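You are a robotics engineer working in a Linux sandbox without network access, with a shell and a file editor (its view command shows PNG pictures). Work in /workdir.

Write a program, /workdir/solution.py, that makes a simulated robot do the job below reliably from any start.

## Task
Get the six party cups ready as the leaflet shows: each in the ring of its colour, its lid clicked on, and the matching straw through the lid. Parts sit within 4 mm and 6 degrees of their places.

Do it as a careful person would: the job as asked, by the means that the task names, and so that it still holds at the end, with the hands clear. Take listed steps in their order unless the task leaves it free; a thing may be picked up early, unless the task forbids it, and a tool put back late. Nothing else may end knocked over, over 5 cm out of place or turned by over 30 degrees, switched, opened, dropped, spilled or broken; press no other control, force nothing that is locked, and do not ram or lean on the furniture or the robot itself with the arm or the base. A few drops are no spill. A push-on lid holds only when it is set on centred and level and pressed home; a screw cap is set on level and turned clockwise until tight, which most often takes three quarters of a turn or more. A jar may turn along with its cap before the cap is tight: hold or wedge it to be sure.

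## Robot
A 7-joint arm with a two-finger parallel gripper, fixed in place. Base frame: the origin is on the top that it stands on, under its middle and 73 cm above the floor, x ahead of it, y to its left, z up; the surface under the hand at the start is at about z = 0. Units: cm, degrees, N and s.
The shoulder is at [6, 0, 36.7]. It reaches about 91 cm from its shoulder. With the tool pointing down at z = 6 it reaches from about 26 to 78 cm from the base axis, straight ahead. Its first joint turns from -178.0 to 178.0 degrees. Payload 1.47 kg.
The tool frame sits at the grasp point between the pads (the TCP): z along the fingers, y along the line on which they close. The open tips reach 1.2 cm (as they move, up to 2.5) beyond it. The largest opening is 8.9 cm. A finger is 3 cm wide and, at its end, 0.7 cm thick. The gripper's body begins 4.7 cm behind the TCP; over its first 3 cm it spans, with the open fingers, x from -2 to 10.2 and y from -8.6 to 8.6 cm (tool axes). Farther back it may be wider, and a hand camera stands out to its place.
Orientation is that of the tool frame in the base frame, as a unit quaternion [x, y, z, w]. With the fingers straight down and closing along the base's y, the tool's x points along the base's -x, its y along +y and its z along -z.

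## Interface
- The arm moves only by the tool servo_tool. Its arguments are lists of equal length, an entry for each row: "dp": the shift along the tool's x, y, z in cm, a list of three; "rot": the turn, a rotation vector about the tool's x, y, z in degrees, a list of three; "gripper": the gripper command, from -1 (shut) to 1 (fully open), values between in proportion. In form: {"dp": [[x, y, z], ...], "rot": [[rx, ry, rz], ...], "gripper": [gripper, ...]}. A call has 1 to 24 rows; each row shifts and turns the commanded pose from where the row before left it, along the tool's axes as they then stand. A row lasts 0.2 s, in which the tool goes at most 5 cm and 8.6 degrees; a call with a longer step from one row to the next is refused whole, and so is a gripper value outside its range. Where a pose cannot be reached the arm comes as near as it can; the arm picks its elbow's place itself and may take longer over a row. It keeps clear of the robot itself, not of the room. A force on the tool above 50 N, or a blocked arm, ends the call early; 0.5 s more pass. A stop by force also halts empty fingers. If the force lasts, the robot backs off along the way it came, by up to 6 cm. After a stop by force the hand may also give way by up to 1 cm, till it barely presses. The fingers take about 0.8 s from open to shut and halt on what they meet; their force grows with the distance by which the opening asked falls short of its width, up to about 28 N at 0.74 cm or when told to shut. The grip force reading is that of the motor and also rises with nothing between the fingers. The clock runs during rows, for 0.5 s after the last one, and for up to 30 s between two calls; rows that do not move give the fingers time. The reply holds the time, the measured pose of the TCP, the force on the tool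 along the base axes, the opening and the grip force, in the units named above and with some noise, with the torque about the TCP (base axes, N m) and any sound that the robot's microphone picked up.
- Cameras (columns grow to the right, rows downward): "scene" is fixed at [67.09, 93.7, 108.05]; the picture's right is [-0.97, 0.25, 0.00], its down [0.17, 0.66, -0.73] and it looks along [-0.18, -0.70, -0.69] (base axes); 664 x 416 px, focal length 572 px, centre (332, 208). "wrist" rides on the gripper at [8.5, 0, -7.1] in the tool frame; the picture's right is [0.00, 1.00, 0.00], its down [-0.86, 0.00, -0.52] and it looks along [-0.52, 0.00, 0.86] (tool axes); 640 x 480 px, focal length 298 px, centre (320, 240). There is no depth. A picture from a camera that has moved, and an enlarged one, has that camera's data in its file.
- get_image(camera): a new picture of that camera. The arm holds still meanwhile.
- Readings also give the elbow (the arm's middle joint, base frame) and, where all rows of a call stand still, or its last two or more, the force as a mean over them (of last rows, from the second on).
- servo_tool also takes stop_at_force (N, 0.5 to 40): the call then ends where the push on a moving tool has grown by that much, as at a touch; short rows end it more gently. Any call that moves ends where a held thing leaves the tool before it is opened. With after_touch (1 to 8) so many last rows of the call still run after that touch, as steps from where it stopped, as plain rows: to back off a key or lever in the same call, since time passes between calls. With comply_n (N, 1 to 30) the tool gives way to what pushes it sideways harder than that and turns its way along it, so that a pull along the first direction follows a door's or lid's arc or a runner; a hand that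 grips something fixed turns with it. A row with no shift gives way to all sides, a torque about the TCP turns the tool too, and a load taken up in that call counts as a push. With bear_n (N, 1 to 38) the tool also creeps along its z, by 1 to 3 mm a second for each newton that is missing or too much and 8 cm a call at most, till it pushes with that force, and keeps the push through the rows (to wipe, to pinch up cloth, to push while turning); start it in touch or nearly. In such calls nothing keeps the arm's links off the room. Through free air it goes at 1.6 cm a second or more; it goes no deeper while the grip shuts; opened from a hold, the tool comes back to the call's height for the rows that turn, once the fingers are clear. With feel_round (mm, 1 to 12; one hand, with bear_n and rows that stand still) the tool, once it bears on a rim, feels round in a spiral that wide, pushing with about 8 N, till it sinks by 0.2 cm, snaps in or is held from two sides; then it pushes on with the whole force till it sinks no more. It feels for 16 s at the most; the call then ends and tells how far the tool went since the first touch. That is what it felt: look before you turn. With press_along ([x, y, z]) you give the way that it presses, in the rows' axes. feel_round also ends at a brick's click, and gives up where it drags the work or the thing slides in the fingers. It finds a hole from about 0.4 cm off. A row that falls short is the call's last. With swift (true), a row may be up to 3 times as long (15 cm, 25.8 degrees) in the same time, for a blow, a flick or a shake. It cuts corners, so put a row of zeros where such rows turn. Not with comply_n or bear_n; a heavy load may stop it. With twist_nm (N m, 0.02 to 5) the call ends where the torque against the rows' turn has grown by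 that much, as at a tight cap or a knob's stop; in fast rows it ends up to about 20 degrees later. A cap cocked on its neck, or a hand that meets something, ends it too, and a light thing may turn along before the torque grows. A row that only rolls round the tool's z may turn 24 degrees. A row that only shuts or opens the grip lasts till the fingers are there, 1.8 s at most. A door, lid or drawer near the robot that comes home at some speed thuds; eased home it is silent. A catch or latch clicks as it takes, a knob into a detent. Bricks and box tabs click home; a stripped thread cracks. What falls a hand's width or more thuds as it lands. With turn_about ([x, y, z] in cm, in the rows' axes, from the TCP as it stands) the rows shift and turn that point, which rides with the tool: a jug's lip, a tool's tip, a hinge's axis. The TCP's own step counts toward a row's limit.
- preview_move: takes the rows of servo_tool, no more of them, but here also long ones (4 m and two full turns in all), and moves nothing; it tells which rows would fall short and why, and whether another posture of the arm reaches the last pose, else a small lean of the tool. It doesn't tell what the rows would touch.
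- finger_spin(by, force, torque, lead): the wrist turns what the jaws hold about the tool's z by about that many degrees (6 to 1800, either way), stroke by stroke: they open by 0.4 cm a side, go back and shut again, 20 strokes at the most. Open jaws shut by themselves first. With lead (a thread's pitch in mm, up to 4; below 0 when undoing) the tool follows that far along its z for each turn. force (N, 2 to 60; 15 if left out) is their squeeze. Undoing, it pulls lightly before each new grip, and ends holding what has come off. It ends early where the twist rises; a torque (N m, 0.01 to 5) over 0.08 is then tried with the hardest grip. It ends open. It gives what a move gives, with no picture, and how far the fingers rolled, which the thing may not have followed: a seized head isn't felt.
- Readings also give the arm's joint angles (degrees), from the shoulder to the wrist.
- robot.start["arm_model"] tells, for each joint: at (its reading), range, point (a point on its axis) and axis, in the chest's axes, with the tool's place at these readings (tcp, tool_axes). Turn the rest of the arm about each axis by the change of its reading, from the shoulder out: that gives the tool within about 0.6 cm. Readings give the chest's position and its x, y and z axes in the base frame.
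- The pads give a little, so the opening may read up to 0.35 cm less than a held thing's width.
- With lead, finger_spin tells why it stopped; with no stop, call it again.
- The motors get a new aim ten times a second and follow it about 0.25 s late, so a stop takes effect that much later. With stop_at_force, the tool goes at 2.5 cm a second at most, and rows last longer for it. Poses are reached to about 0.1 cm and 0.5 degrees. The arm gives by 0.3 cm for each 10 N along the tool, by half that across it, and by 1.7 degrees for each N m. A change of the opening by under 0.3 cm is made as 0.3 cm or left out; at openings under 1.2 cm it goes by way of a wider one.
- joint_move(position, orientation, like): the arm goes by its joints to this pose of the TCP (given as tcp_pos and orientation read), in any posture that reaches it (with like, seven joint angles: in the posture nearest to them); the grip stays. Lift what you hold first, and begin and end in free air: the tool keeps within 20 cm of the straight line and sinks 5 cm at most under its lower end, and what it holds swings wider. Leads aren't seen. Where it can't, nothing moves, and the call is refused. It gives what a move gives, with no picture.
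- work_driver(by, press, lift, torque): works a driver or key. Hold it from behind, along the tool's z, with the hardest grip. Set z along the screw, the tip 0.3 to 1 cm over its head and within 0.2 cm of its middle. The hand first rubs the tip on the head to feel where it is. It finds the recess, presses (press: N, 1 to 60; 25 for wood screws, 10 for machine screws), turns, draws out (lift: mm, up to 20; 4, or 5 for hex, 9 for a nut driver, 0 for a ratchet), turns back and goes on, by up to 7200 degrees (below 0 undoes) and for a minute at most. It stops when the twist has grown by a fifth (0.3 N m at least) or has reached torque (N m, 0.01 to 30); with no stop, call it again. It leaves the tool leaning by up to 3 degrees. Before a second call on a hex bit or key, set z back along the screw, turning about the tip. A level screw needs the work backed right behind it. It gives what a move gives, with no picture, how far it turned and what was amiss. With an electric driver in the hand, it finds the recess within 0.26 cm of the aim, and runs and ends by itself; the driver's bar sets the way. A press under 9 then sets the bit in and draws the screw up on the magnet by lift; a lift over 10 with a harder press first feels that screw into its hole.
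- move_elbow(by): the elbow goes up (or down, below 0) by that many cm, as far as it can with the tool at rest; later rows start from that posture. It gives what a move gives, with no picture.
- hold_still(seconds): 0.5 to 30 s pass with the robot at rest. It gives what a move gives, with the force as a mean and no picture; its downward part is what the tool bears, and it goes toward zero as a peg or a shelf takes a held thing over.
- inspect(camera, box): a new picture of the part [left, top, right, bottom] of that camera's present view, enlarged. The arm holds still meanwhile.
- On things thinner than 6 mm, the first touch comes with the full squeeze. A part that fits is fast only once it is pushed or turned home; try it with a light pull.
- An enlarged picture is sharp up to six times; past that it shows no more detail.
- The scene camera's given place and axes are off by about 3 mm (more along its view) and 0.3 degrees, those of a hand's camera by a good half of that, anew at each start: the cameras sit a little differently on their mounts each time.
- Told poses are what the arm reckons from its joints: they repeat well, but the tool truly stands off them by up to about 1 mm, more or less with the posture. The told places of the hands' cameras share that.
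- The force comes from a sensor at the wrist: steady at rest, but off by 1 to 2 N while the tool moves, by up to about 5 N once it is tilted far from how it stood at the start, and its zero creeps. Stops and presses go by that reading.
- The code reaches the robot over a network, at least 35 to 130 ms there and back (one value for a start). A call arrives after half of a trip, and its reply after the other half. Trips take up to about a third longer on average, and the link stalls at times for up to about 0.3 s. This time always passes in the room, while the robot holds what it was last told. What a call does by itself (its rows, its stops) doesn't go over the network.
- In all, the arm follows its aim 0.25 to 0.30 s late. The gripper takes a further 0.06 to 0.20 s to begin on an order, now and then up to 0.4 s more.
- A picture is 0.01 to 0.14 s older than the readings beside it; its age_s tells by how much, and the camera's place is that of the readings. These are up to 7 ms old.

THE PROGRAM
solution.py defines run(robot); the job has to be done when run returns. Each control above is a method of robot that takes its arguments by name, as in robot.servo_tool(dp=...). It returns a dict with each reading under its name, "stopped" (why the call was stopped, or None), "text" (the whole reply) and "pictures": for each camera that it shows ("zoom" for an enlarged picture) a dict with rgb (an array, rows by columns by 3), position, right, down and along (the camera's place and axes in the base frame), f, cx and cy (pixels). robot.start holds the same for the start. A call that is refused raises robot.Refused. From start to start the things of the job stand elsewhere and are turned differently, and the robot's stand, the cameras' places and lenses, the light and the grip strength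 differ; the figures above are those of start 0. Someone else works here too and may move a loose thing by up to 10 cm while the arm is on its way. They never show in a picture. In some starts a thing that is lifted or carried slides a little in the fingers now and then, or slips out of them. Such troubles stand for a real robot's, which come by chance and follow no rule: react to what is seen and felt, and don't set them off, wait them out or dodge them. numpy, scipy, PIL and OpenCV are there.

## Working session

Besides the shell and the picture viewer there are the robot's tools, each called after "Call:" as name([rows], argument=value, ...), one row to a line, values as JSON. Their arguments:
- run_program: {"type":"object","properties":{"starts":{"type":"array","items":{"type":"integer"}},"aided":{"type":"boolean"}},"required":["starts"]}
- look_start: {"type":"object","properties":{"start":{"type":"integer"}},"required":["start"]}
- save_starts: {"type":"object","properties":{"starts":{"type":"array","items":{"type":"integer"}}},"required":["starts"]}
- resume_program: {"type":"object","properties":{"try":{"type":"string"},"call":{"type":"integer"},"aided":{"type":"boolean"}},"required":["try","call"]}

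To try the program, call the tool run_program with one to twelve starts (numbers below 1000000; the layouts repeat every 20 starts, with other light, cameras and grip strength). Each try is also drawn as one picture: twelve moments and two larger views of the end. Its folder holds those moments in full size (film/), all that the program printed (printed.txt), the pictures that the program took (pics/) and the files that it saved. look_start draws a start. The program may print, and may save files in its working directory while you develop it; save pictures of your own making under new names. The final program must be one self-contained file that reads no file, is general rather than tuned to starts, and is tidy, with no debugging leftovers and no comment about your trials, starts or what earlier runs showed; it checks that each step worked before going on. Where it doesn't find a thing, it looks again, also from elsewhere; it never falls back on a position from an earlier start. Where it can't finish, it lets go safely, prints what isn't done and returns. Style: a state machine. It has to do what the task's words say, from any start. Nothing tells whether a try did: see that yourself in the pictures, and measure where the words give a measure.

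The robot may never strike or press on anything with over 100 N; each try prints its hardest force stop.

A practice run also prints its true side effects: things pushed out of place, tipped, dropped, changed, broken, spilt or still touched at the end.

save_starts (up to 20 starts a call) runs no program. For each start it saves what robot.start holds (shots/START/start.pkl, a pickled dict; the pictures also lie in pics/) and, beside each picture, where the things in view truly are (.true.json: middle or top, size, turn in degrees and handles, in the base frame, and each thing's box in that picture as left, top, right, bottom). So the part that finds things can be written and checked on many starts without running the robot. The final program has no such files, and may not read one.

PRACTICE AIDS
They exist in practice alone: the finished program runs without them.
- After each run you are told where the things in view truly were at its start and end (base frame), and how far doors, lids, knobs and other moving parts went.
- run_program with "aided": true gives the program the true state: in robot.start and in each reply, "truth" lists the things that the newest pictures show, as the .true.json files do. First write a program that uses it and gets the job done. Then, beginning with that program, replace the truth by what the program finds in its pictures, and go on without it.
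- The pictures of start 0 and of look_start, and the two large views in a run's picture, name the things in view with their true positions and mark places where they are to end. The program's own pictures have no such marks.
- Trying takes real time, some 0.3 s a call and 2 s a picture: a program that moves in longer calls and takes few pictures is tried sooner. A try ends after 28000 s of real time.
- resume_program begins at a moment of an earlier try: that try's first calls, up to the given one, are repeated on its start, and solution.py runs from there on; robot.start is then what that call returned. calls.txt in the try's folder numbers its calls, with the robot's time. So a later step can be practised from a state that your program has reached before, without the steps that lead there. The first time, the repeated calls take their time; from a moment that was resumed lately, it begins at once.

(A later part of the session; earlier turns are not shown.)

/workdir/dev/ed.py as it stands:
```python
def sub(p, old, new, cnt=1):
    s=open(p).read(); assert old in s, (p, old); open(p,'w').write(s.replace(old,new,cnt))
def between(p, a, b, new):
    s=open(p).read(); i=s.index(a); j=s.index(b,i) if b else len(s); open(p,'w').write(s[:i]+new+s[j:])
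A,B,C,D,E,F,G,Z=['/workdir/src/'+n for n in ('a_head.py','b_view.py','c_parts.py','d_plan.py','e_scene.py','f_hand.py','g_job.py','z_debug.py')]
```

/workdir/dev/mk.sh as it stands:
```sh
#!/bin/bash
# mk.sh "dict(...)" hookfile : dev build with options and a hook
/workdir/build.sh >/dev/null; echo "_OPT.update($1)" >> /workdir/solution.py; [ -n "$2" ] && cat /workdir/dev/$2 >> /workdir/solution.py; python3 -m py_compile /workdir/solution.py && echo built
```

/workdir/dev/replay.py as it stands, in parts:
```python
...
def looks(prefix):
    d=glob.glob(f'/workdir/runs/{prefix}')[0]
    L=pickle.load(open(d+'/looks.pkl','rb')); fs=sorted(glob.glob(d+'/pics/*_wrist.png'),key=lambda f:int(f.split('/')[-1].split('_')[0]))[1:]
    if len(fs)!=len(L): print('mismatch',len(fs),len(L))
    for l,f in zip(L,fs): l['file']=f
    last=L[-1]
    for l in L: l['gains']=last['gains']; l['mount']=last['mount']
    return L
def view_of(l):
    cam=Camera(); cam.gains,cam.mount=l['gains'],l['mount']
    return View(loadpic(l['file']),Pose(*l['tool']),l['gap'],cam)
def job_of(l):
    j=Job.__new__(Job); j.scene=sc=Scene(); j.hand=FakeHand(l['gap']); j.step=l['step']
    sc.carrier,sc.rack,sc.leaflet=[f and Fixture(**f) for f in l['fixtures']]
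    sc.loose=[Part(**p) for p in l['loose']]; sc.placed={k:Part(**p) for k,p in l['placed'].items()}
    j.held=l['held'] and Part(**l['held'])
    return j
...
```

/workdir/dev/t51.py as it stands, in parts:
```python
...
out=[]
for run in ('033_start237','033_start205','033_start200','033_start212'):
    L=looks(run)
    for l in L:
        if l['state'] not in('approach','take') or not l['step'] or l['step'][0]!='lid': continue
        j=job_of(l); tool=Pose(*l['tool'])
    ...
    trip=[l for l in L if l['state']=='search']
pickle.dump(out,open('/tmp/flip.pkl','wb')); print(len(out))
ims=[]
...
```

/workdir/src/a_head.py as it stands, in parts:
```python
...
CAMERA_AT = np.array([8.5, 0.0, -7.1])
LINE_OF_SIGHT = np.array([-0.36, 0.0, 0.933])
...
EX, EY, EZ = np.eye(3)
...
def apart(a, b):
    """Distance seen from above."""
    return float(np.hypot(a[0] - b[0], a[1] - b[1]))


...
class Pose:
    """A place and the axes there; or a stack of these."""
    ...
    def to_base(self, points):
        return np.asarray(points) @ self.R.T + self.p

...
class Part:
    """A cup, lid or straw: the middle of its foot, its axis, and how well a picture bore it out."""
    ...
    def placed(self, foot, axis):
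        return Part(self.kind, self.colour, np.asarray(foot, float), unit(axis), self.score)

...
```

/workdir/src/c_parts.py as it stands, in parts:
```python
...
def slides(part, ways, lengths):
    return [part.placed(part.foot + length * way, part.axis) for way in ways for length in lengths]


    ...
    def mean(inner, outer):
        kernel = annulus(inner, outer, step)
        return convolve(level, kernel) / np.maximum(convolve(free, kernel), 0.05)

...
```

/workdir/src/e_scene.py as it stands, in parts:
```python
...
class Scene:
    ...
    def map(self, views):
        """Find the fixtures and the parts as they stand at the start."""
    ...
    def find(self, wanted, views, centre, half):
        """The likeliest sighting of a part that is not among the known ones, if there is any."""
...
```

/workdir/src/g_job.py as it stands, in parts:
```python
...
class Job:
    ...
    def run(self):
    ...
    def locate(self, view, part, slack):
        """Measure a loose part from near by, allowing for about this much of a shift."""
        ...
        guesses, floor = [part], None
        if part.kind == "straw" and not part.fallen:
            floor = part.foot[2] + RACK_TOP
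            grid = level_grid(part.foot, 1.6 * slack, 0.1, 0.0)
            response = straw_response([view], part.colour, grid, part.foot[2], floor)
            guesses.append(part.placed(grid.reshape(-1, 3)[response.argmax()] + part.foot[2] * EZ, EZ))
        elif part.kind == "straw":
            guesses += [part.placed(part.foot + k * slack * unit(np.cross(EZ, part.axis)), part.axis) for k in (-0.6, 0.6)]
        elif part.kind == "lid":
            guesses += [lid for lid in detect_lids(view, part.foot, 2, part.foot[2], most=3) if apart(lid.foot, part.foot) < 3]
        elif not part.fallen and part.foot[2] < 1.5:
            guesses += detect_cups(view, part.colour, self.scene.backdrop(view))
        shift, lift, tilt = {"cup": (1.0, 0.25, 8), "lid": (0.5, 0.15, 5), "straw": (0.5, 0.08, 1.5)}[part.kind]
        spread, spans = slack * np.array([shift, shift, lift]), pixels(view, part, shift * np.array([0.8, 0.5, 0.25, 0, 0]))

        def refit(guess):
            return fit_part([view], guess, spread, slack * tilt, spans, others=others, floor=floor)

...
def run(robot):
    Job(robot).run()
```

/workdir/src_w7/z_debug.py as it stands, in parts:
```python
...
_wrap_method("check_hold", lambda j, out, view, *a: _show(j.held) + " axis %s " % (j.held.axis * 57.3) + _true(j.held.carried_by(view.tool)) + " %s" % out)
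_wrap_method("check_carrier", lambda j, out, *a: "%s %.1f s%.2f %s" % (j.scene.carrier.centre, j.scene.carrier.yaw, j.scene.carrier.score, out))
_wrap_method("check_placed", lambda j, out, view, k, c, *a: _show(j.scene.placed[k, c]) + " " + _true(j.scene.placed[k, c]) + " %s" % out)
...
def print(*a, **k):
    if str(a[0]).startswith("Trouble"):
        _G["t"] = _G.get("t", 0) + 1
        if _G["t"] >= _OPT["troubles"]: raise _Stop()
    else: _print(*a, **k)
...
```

View /workdir/view/a.png

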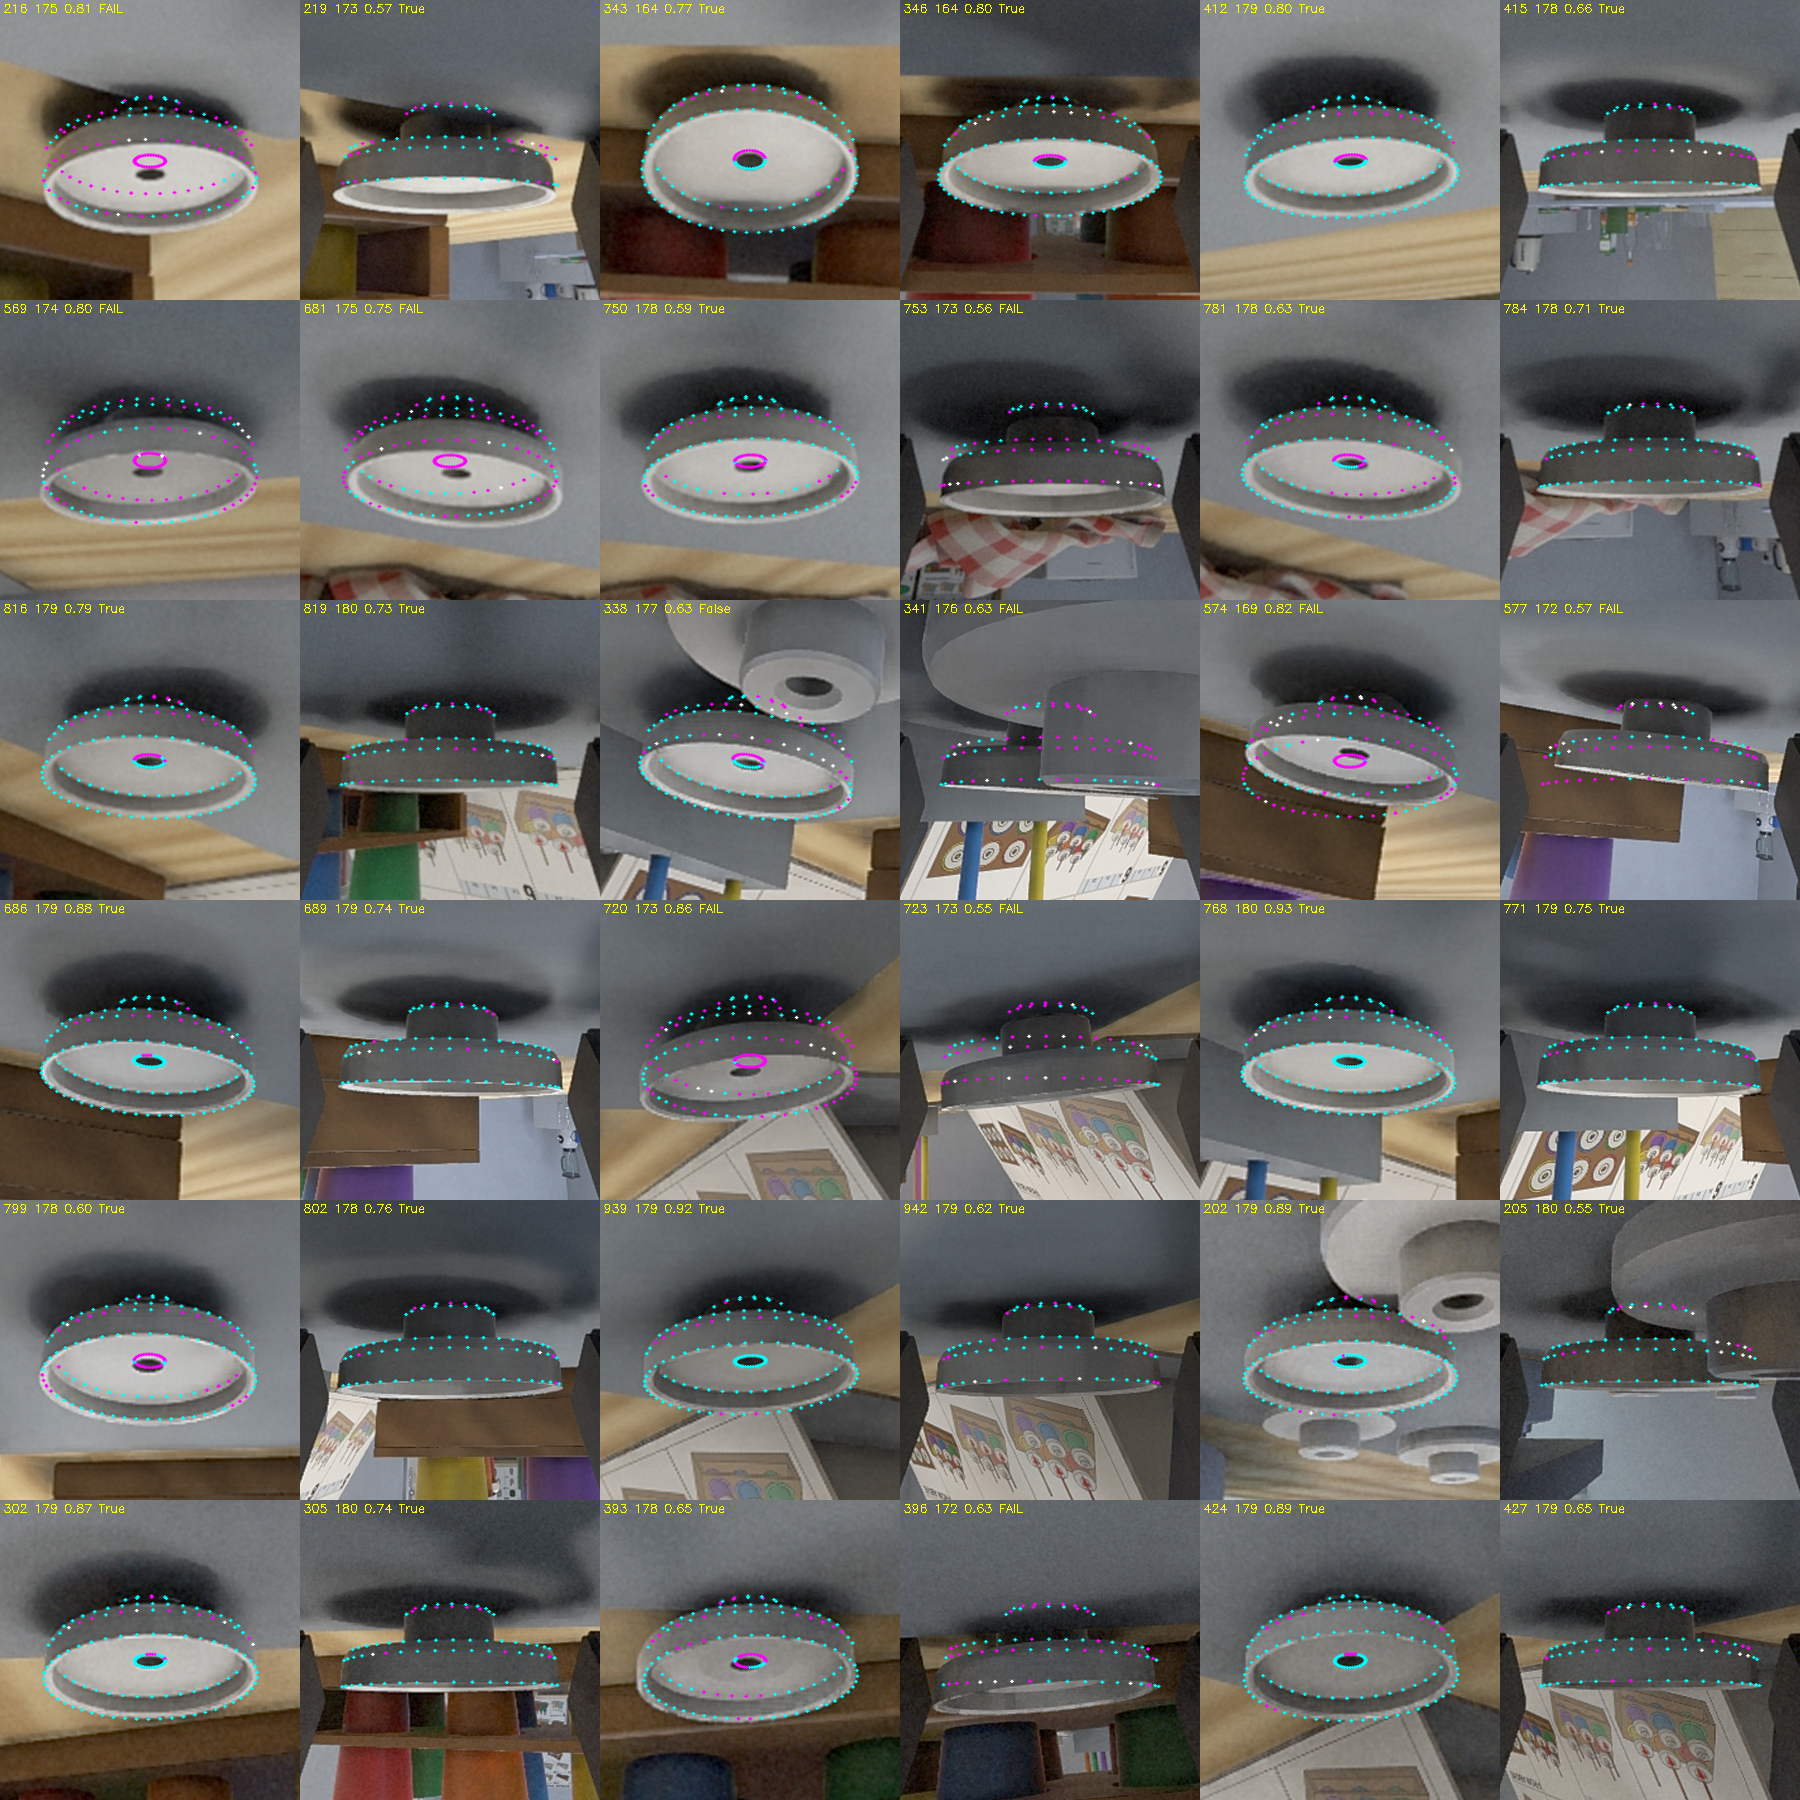

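```bash
cd /workdir/dev; sed -i 's/LID_HOLLOW = .*/LID_HOLLOW = ((2.92, 0.72), (0.44, 0.72))/' ../src/a_head.py
cat > t52.py <<'E'
from replay import *
import re,sys
flip=pickle.load(open('/tmp/flip.pkl','rb'))
from multiprocessing import Pool
def one(run):
    L=looks(run); T=open(f'/workdir/runs/{run}/trace.txt').read().split('\n'); res=[]; found=[]
    ns=[]
    for line in T:
        if line.startswith('== search'): ns=[]
        m=re.match(r'\s+#(\d+) picture',line)
        if m: ns.append(int(m.group(1)))
        m=re.match(r'\s+found lid \[([^\]]*)\] tilt ([\d.]+) s([\d.]+)',line)
        if m and len(ns)==3:
            ls=[l for l in L if l['n'] in ns]; V=[view_of(l) for l in ls]; j=job_of(ls[0]); old=np.array(m.group(1).split(),float)
            c=np.mean([v.tool.to_base(CAMERA_AT+36*LINE_OF_SIGHT) for v in V],0)
            t=time.time(); f=j.scene.find(Part('lid',None,c,EZ),V,np.r_[c[:2],3],26)
            s='%s %d old %s %s s%s new %s'%(run[-3:],ns[0],old,m.group(2),m.group(3),f and '%s %.1f s%.2f'%(f.foot,f.tilt,f.score))
            if f and f.tilt>90:
                later=[l for _,r,l in flip if r==run and l['n']>ns[0] and np.linalg.norm(Pose(*l['tool']).to_base([0,0,9 if l['state']=='approach' else 2])-f.middle)<3][:2]
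                for l in later:
                    v=view_of(l); j=job_of(l); j.scene.loose=[p for p in j.scene.loose if apart(p.foot,f.foot)>1.5]+[f]
                    try: ok=j.locate(v,f,1.0 if l['state']=='approach' else 0.4)
                    except Trouble: ok='FAIL'
                    s+=' | %s z%.2f %.0f s%.2f %s'%(l['state'][:2],f.foot[2],f.tilt,f.score,ok)
            res.append(s)
    return res
for r in Pool(2).map(one,('033_start237','033_start205','033_start200','033_start212')): print('\n'.join(r))
E
time python3 t52.py
```

```text
237 201 old [28.94 -2.47  1.97] 175.2 s0.81 new [28.99 -2.46  2.12] 177.2 s0.88 | ap z2.31 179 s0.92 True | ta z2.29 180 s0.82 True
237 237 old [60.63 19.94  2.94] 176.9 s0.88 new [60.57 19.92  2.95] 178.8 s0.90 | ap z2.89 180 s0.91 True | ta z2.89 180 s0.65 True
237 362 old [74.46 15.95  2.54] 174.2 s0.80 new [74.37 16.03  2.98] 175.2 s0.83 | ap z2.99 180 s0.92 True | ap z2.91 180 s0.91 True
237 433 old [53.22 26.66  0.61] 2.2 s0.86 new [53.23 26.66  0.61] 2.2 s0.86
237 466 old [ 39.66 -17.33   0.62] 1.7 s0.88 new [ 39.66 -17.33   0.62] 1.8 s0.87
237 529 old [38.28 21.2  -0.1 ] 1.7 s0.93 new [38.28 21.2  -0.1 ] 1.7 s0.93
237 641 old [47.89 -0.33 10.94] 1.6 s0.79 new [47.89 -0.33 10.94] 1.7 s0.79
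237 685 old [71.48 -2.15  5.21] 6.2 s0.55 new [74.37 16.03  3.02] 174.9 s0.84 | ap z3.00 175 s0.60 True | ta z3.00 175 s0.60 FAIL
237 763 old [75.1  18.44  2.62] 175.4 s0.79 new [75.09 18.43  2.67] 176.4 s0.78 | ap z2.90 180 s0.86 True | ta z2.90 180 s0.70 True
237 803 old [58.82 18.71  3.03] 177.7 s0.88 new [58.81 18.68  3.04] 175.8 s0.91 | ap z2.98 180 s0.88 True | ta z2.95 180 s0.73 True
237 837 old [53.09 25.97  0.58] 1.7 s0.86 new [53.09 25.97  0.58] 1.7 s0.86
237 866 old [51.13 -3.01 10.86] 2.6 s0.76 new [51.13 -3.02 10.86] 2.6 s0.76
205 322 old [ 20.04 -32.41   2.68] 171.5 s0.83 new [ 20.04 -32.38   2.93] 175.2 s0.94 | ap z2.86 180 s0.92 True | ta z2.86 180 s0.92 FAIL
205 433 old [ 32.24 -19.04  11.58] 0.7 s0.84 new [ 32.24 -19.04  11.58] 0.6 s0.83
205 495 old [ 42.63 -20.12   0.07] 1.2 s0.91 new [ 42.63 -20.12   0.07] 1.2 s0.91
205 560 old [ 17.38 -22.73   3.08] 168.8 s0.82 new [ 17.33 -22.77   2.98] 169.7 s0.87 | ap z2.98 170 s0.87 FAIL | ta z2.98 170 s0.87 FAIL
205 636 old [  6.96 -43.81   0.62] 1.5 s0.92 new [  6.96 -43.81   0.62] 1.5 s0.91
205 709 old [62.68 -0.41  2.54] 172.9 s0.86 new [62.62 -0.39  3.01] 176.1 s0.94 | ap z2.91 176 s0.69 True | ta z2.91 176 s0.69 FAIL
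205 788 old [ 15.7  -31.72   2.53] 176.0 s0.81 new [ 15.76 -31.65   3.01] 175.7 s0.92 | ap z2.89 175 s0.67 True | ta z2.89 175 s0.67 FAIL
205 819 old [  6.13 -30.56   0.61] 0.7 s0.91 new [  6.13 -30.56   0.61] 0.7 s0.91
205 848 old [ 32.57 -12.87   8.17] 177.3 s0.89 new [ 32.6  -12.84   8.09] 178.6 s0.99
205 959 old [59.53  9.07  0.64] 0.5 s0.90 new [59.53  9.07  0.64] 0.6 s0.91
200 189 old [ 19.64 -20.98   3.02] 178.4 s0.88 new [ 19.6  -21.01   2.93] 178.9 s0.97 | ap z2.84 179 s0.90 True | ta z2.84 180 s0.55 True
200 221 old [59.75 10.22  0.58] 1.0 s0.89 new [59.75 10.22  0.58] 1.0 s0.89
200 289 old [ 24.16 -18.16   2.92] 177.8 s0.91 new [ 24.15 -18.18   2.87] 178.7 s0.96 | ap z2.84 180 s0.91 True | ta z2.82 180 s0.75 True
200 327 old [47.29 14.01  0.59] 0.3 s0.93 new [47.29 14.01  0.59] 0.3 s0.93
200 384 old [47.62  6.3   1.94] 175.9 s0.78 new [47.56  6.26  2.23] 178.2 s0.94 | ap z2.30 180 s0.87 True | ta z2.26 180 s0.79 True
200 415 old [63.94  1.49  2.99] 177.0 s0.87 new [63.95  1.51  2.95] 176.5 s0.94 | ap z2.91 179 s0.93 True | ta z2.90 179 s0.66 True
200 444 old [59.6  10.19  0.57] 0.8 s0.93 new [59.6  10.19  0.57] 0.8 s0.94
200 511 old [34.53 -0.06  8.08] 153.9 s0.78 new [34.42 -0.18  8.49] 161.3 s0.76
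200 623 old [37.38 -2.92 11.41] 15.2 s0.82 new [37.38 -2.92 11.41] 15.2 s0.82
212 201 old [ 32.86 -13.93   0.61] 1.9 s0.86 new [ 32.86 -13.93   0.61] 1.9 s0.86
212 264 old [43.33 -3.86 11.4 ] 15.9 s0.82 new [43.33 -3.86 11.4 ] 15.8 s0.82
212 327 old [47.33  4.33  8.1 ] 176.4 s0.81 new [47.32  4.34  8.06] 177.9 s0.96
212 436 old [30.   -8.98  0.62] 1.1 s0.91 new [30.   -8.98  0.62] 1.1 s0.92
212 506 old [38.27 -4.48 11.63] 12.0 s0.79 new [38.27 -4.48 11.63] 12.0 s0.79
real	2m7.435s
user	4m6.017s
sys	0m0.431s
```

```bash
cd /workdir/dev; cat > /tmp/e3.py <<'E'
from ed import *
sub(G,'''        elif part.kind == "lid":
            guesses += [lid''','''        elif part.kind == "lid" and part.fallen:
            guesses += slides(part.placed(part.foot, -EZ), [EZ], (-0.3, 0, 0.3))
        elif part.kind == "lid":
            guesses += [lid''')
E
PYTHONPATH=. python3 /tmp/e3.py; python3 t52.py | grep "|" | cut -c1-8,60-
```

```text
237 201 6  2.12] 177.2 s0.88 | ap z2.34 180 s0.92 True | ta z2.29 180 s0.86 True
237 237 2  2.95] 178.8 s0.90 | ap z2.87 179 s0.91 True | ta z2.88 180 s0.66 True
237 362 3  2.98] 175.2 s0.83 | ap z2.99 180 s0.92 True | ap z2.89 180 s0.92 True
237 685  3.02] 174.9 s0.84 | ap z2.90 180 s0.91 True | ta z2.89 180 s0.89 True
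237 763 3  2.67] 176.4 s0.78 | ap z2.90 180 s0.88 True | ta z2.89 180 s0.70 True
237 803 8  3.04] 175.8 s0.91 | ap z2.98 180 s0.89 True | ta z2.95 180 s0.73 True
205 322 -32.38   2.93] 175.2 s0.94 | ap z2.86 180 s0.92 True | ta z2.86 180 s0.92 FAIL
205 560 -22.77   2.98] 169.7 s0.87 | ap z2.85 180 s0.94 False | ta z2.81 180 s0.75 True
205 709 9  3.01] 176.1 s0.94 | ap z2.87 179 s0.95 True | ta z2.82 180 s0.72 True
205 788 -31.65   3.01] 175.7 s0.92 | ap z2.86 180 s0.92 True | ta z2.83 180 s0.74 True
200 189 -21.01   2.93] 178.9 s0.97 | ap z2.84 179 s0.90 True | ta z2.84 180 s0.55 True
200 289 -18.18   2.87] 178.7 s0.96 | ap z2.84 180 s0.91 True | ta z2.82 180 s0.74 True
200 384 6  2.23] 178.2 s0.94 | ap z2.32 180 s0.88 True | ta z2.26 180 s0.80 True
200 415 1  2.95] 176.5 s0.94 | ap z2.91 179 s0.93 True | ta z2.89 179 s0.67 True
```

```bash
cd /workdir/dev; sed -i 's/elif part.kind == "lid" and part.fallen:/elif part.kind == "lid" and part.tilt > 150:/' ../src/g_job.py; ./mk.sh 'dict(troubles=1000)'; tail -2 ../solution.py; cat sum.py
```

```text
built
    finally: _pk.dump(_LOOKS, open("looks.pkl", "wb"))
_OPT.update(dict(troubles=1000))
#!/usr/bin/env python3
"""short summary of runs: sum.py 013"""
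import sys,glob,re
for d in sorted(glob.glob('/workdir/runs/%s_*'%sys.argv[1])):
    L=open(d+'/trace.txt').read().splitlines()
    done=sum(l.startswith('== release') for l in L)
    st=None; probes=[]; snaps=[]; tr=[]; n=0; pin=[]; step=''
    for l in L:
        m=re.match(r'\s+#(\d+)',l)
        if m: n=int(m.group(1))
        if l.startswith('=='):
            st=l.split()[1]; step=' '.join(re.findall(r"'(\w+)'",l)[::-1])
            if st=='fit_lid': probes.append(0)
            if st in('inspect','put_down','give_up','turn_over'): tr.append('#%d %s %s'%(n,st,step))
            if st=='take' and 'straw' in l: pin.append([])
        elif l.startswith('!!'): tr.append('#%d %s %s: '%(n,st,step)+re.sub(r'; the commanded.*','',l[11:])[:110])
        elif l.startswith('   found'): tr.append('   '+l[:150])
        elif st=='fit_lid' and 'check_hold' in l: probes[-1]+=1
        elif 'snap' in l: snaps.append(round(float(re.search(r'F\[(.*?)\]',l).group(1).split()[2])))
        elif st=='take' and 'straw' in step and re.search(r' n1 .* g0\.',l): pin[-1].append(re.search(r'/([\d.]+)',l).group(1))
    cpu=re.findall(r'cpu (\d+)',' '.join(L))[-1]
    print(d.split('/')[-1],'rel',done,'catch',''.join(map(str,probes)),'snap',max(snaps or [0]),'pinch',' '.join('%d:%s'%(len(p),p[-1]) for p in pin if p),'cpu',cpu,'|',open(d+'/printed.txt').read().strip().splitlines()[-1][:100])
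    for t in tr[:int(sys.argv[2]) if len(sys.argv)>2 else 14]: print('     ',t)
```

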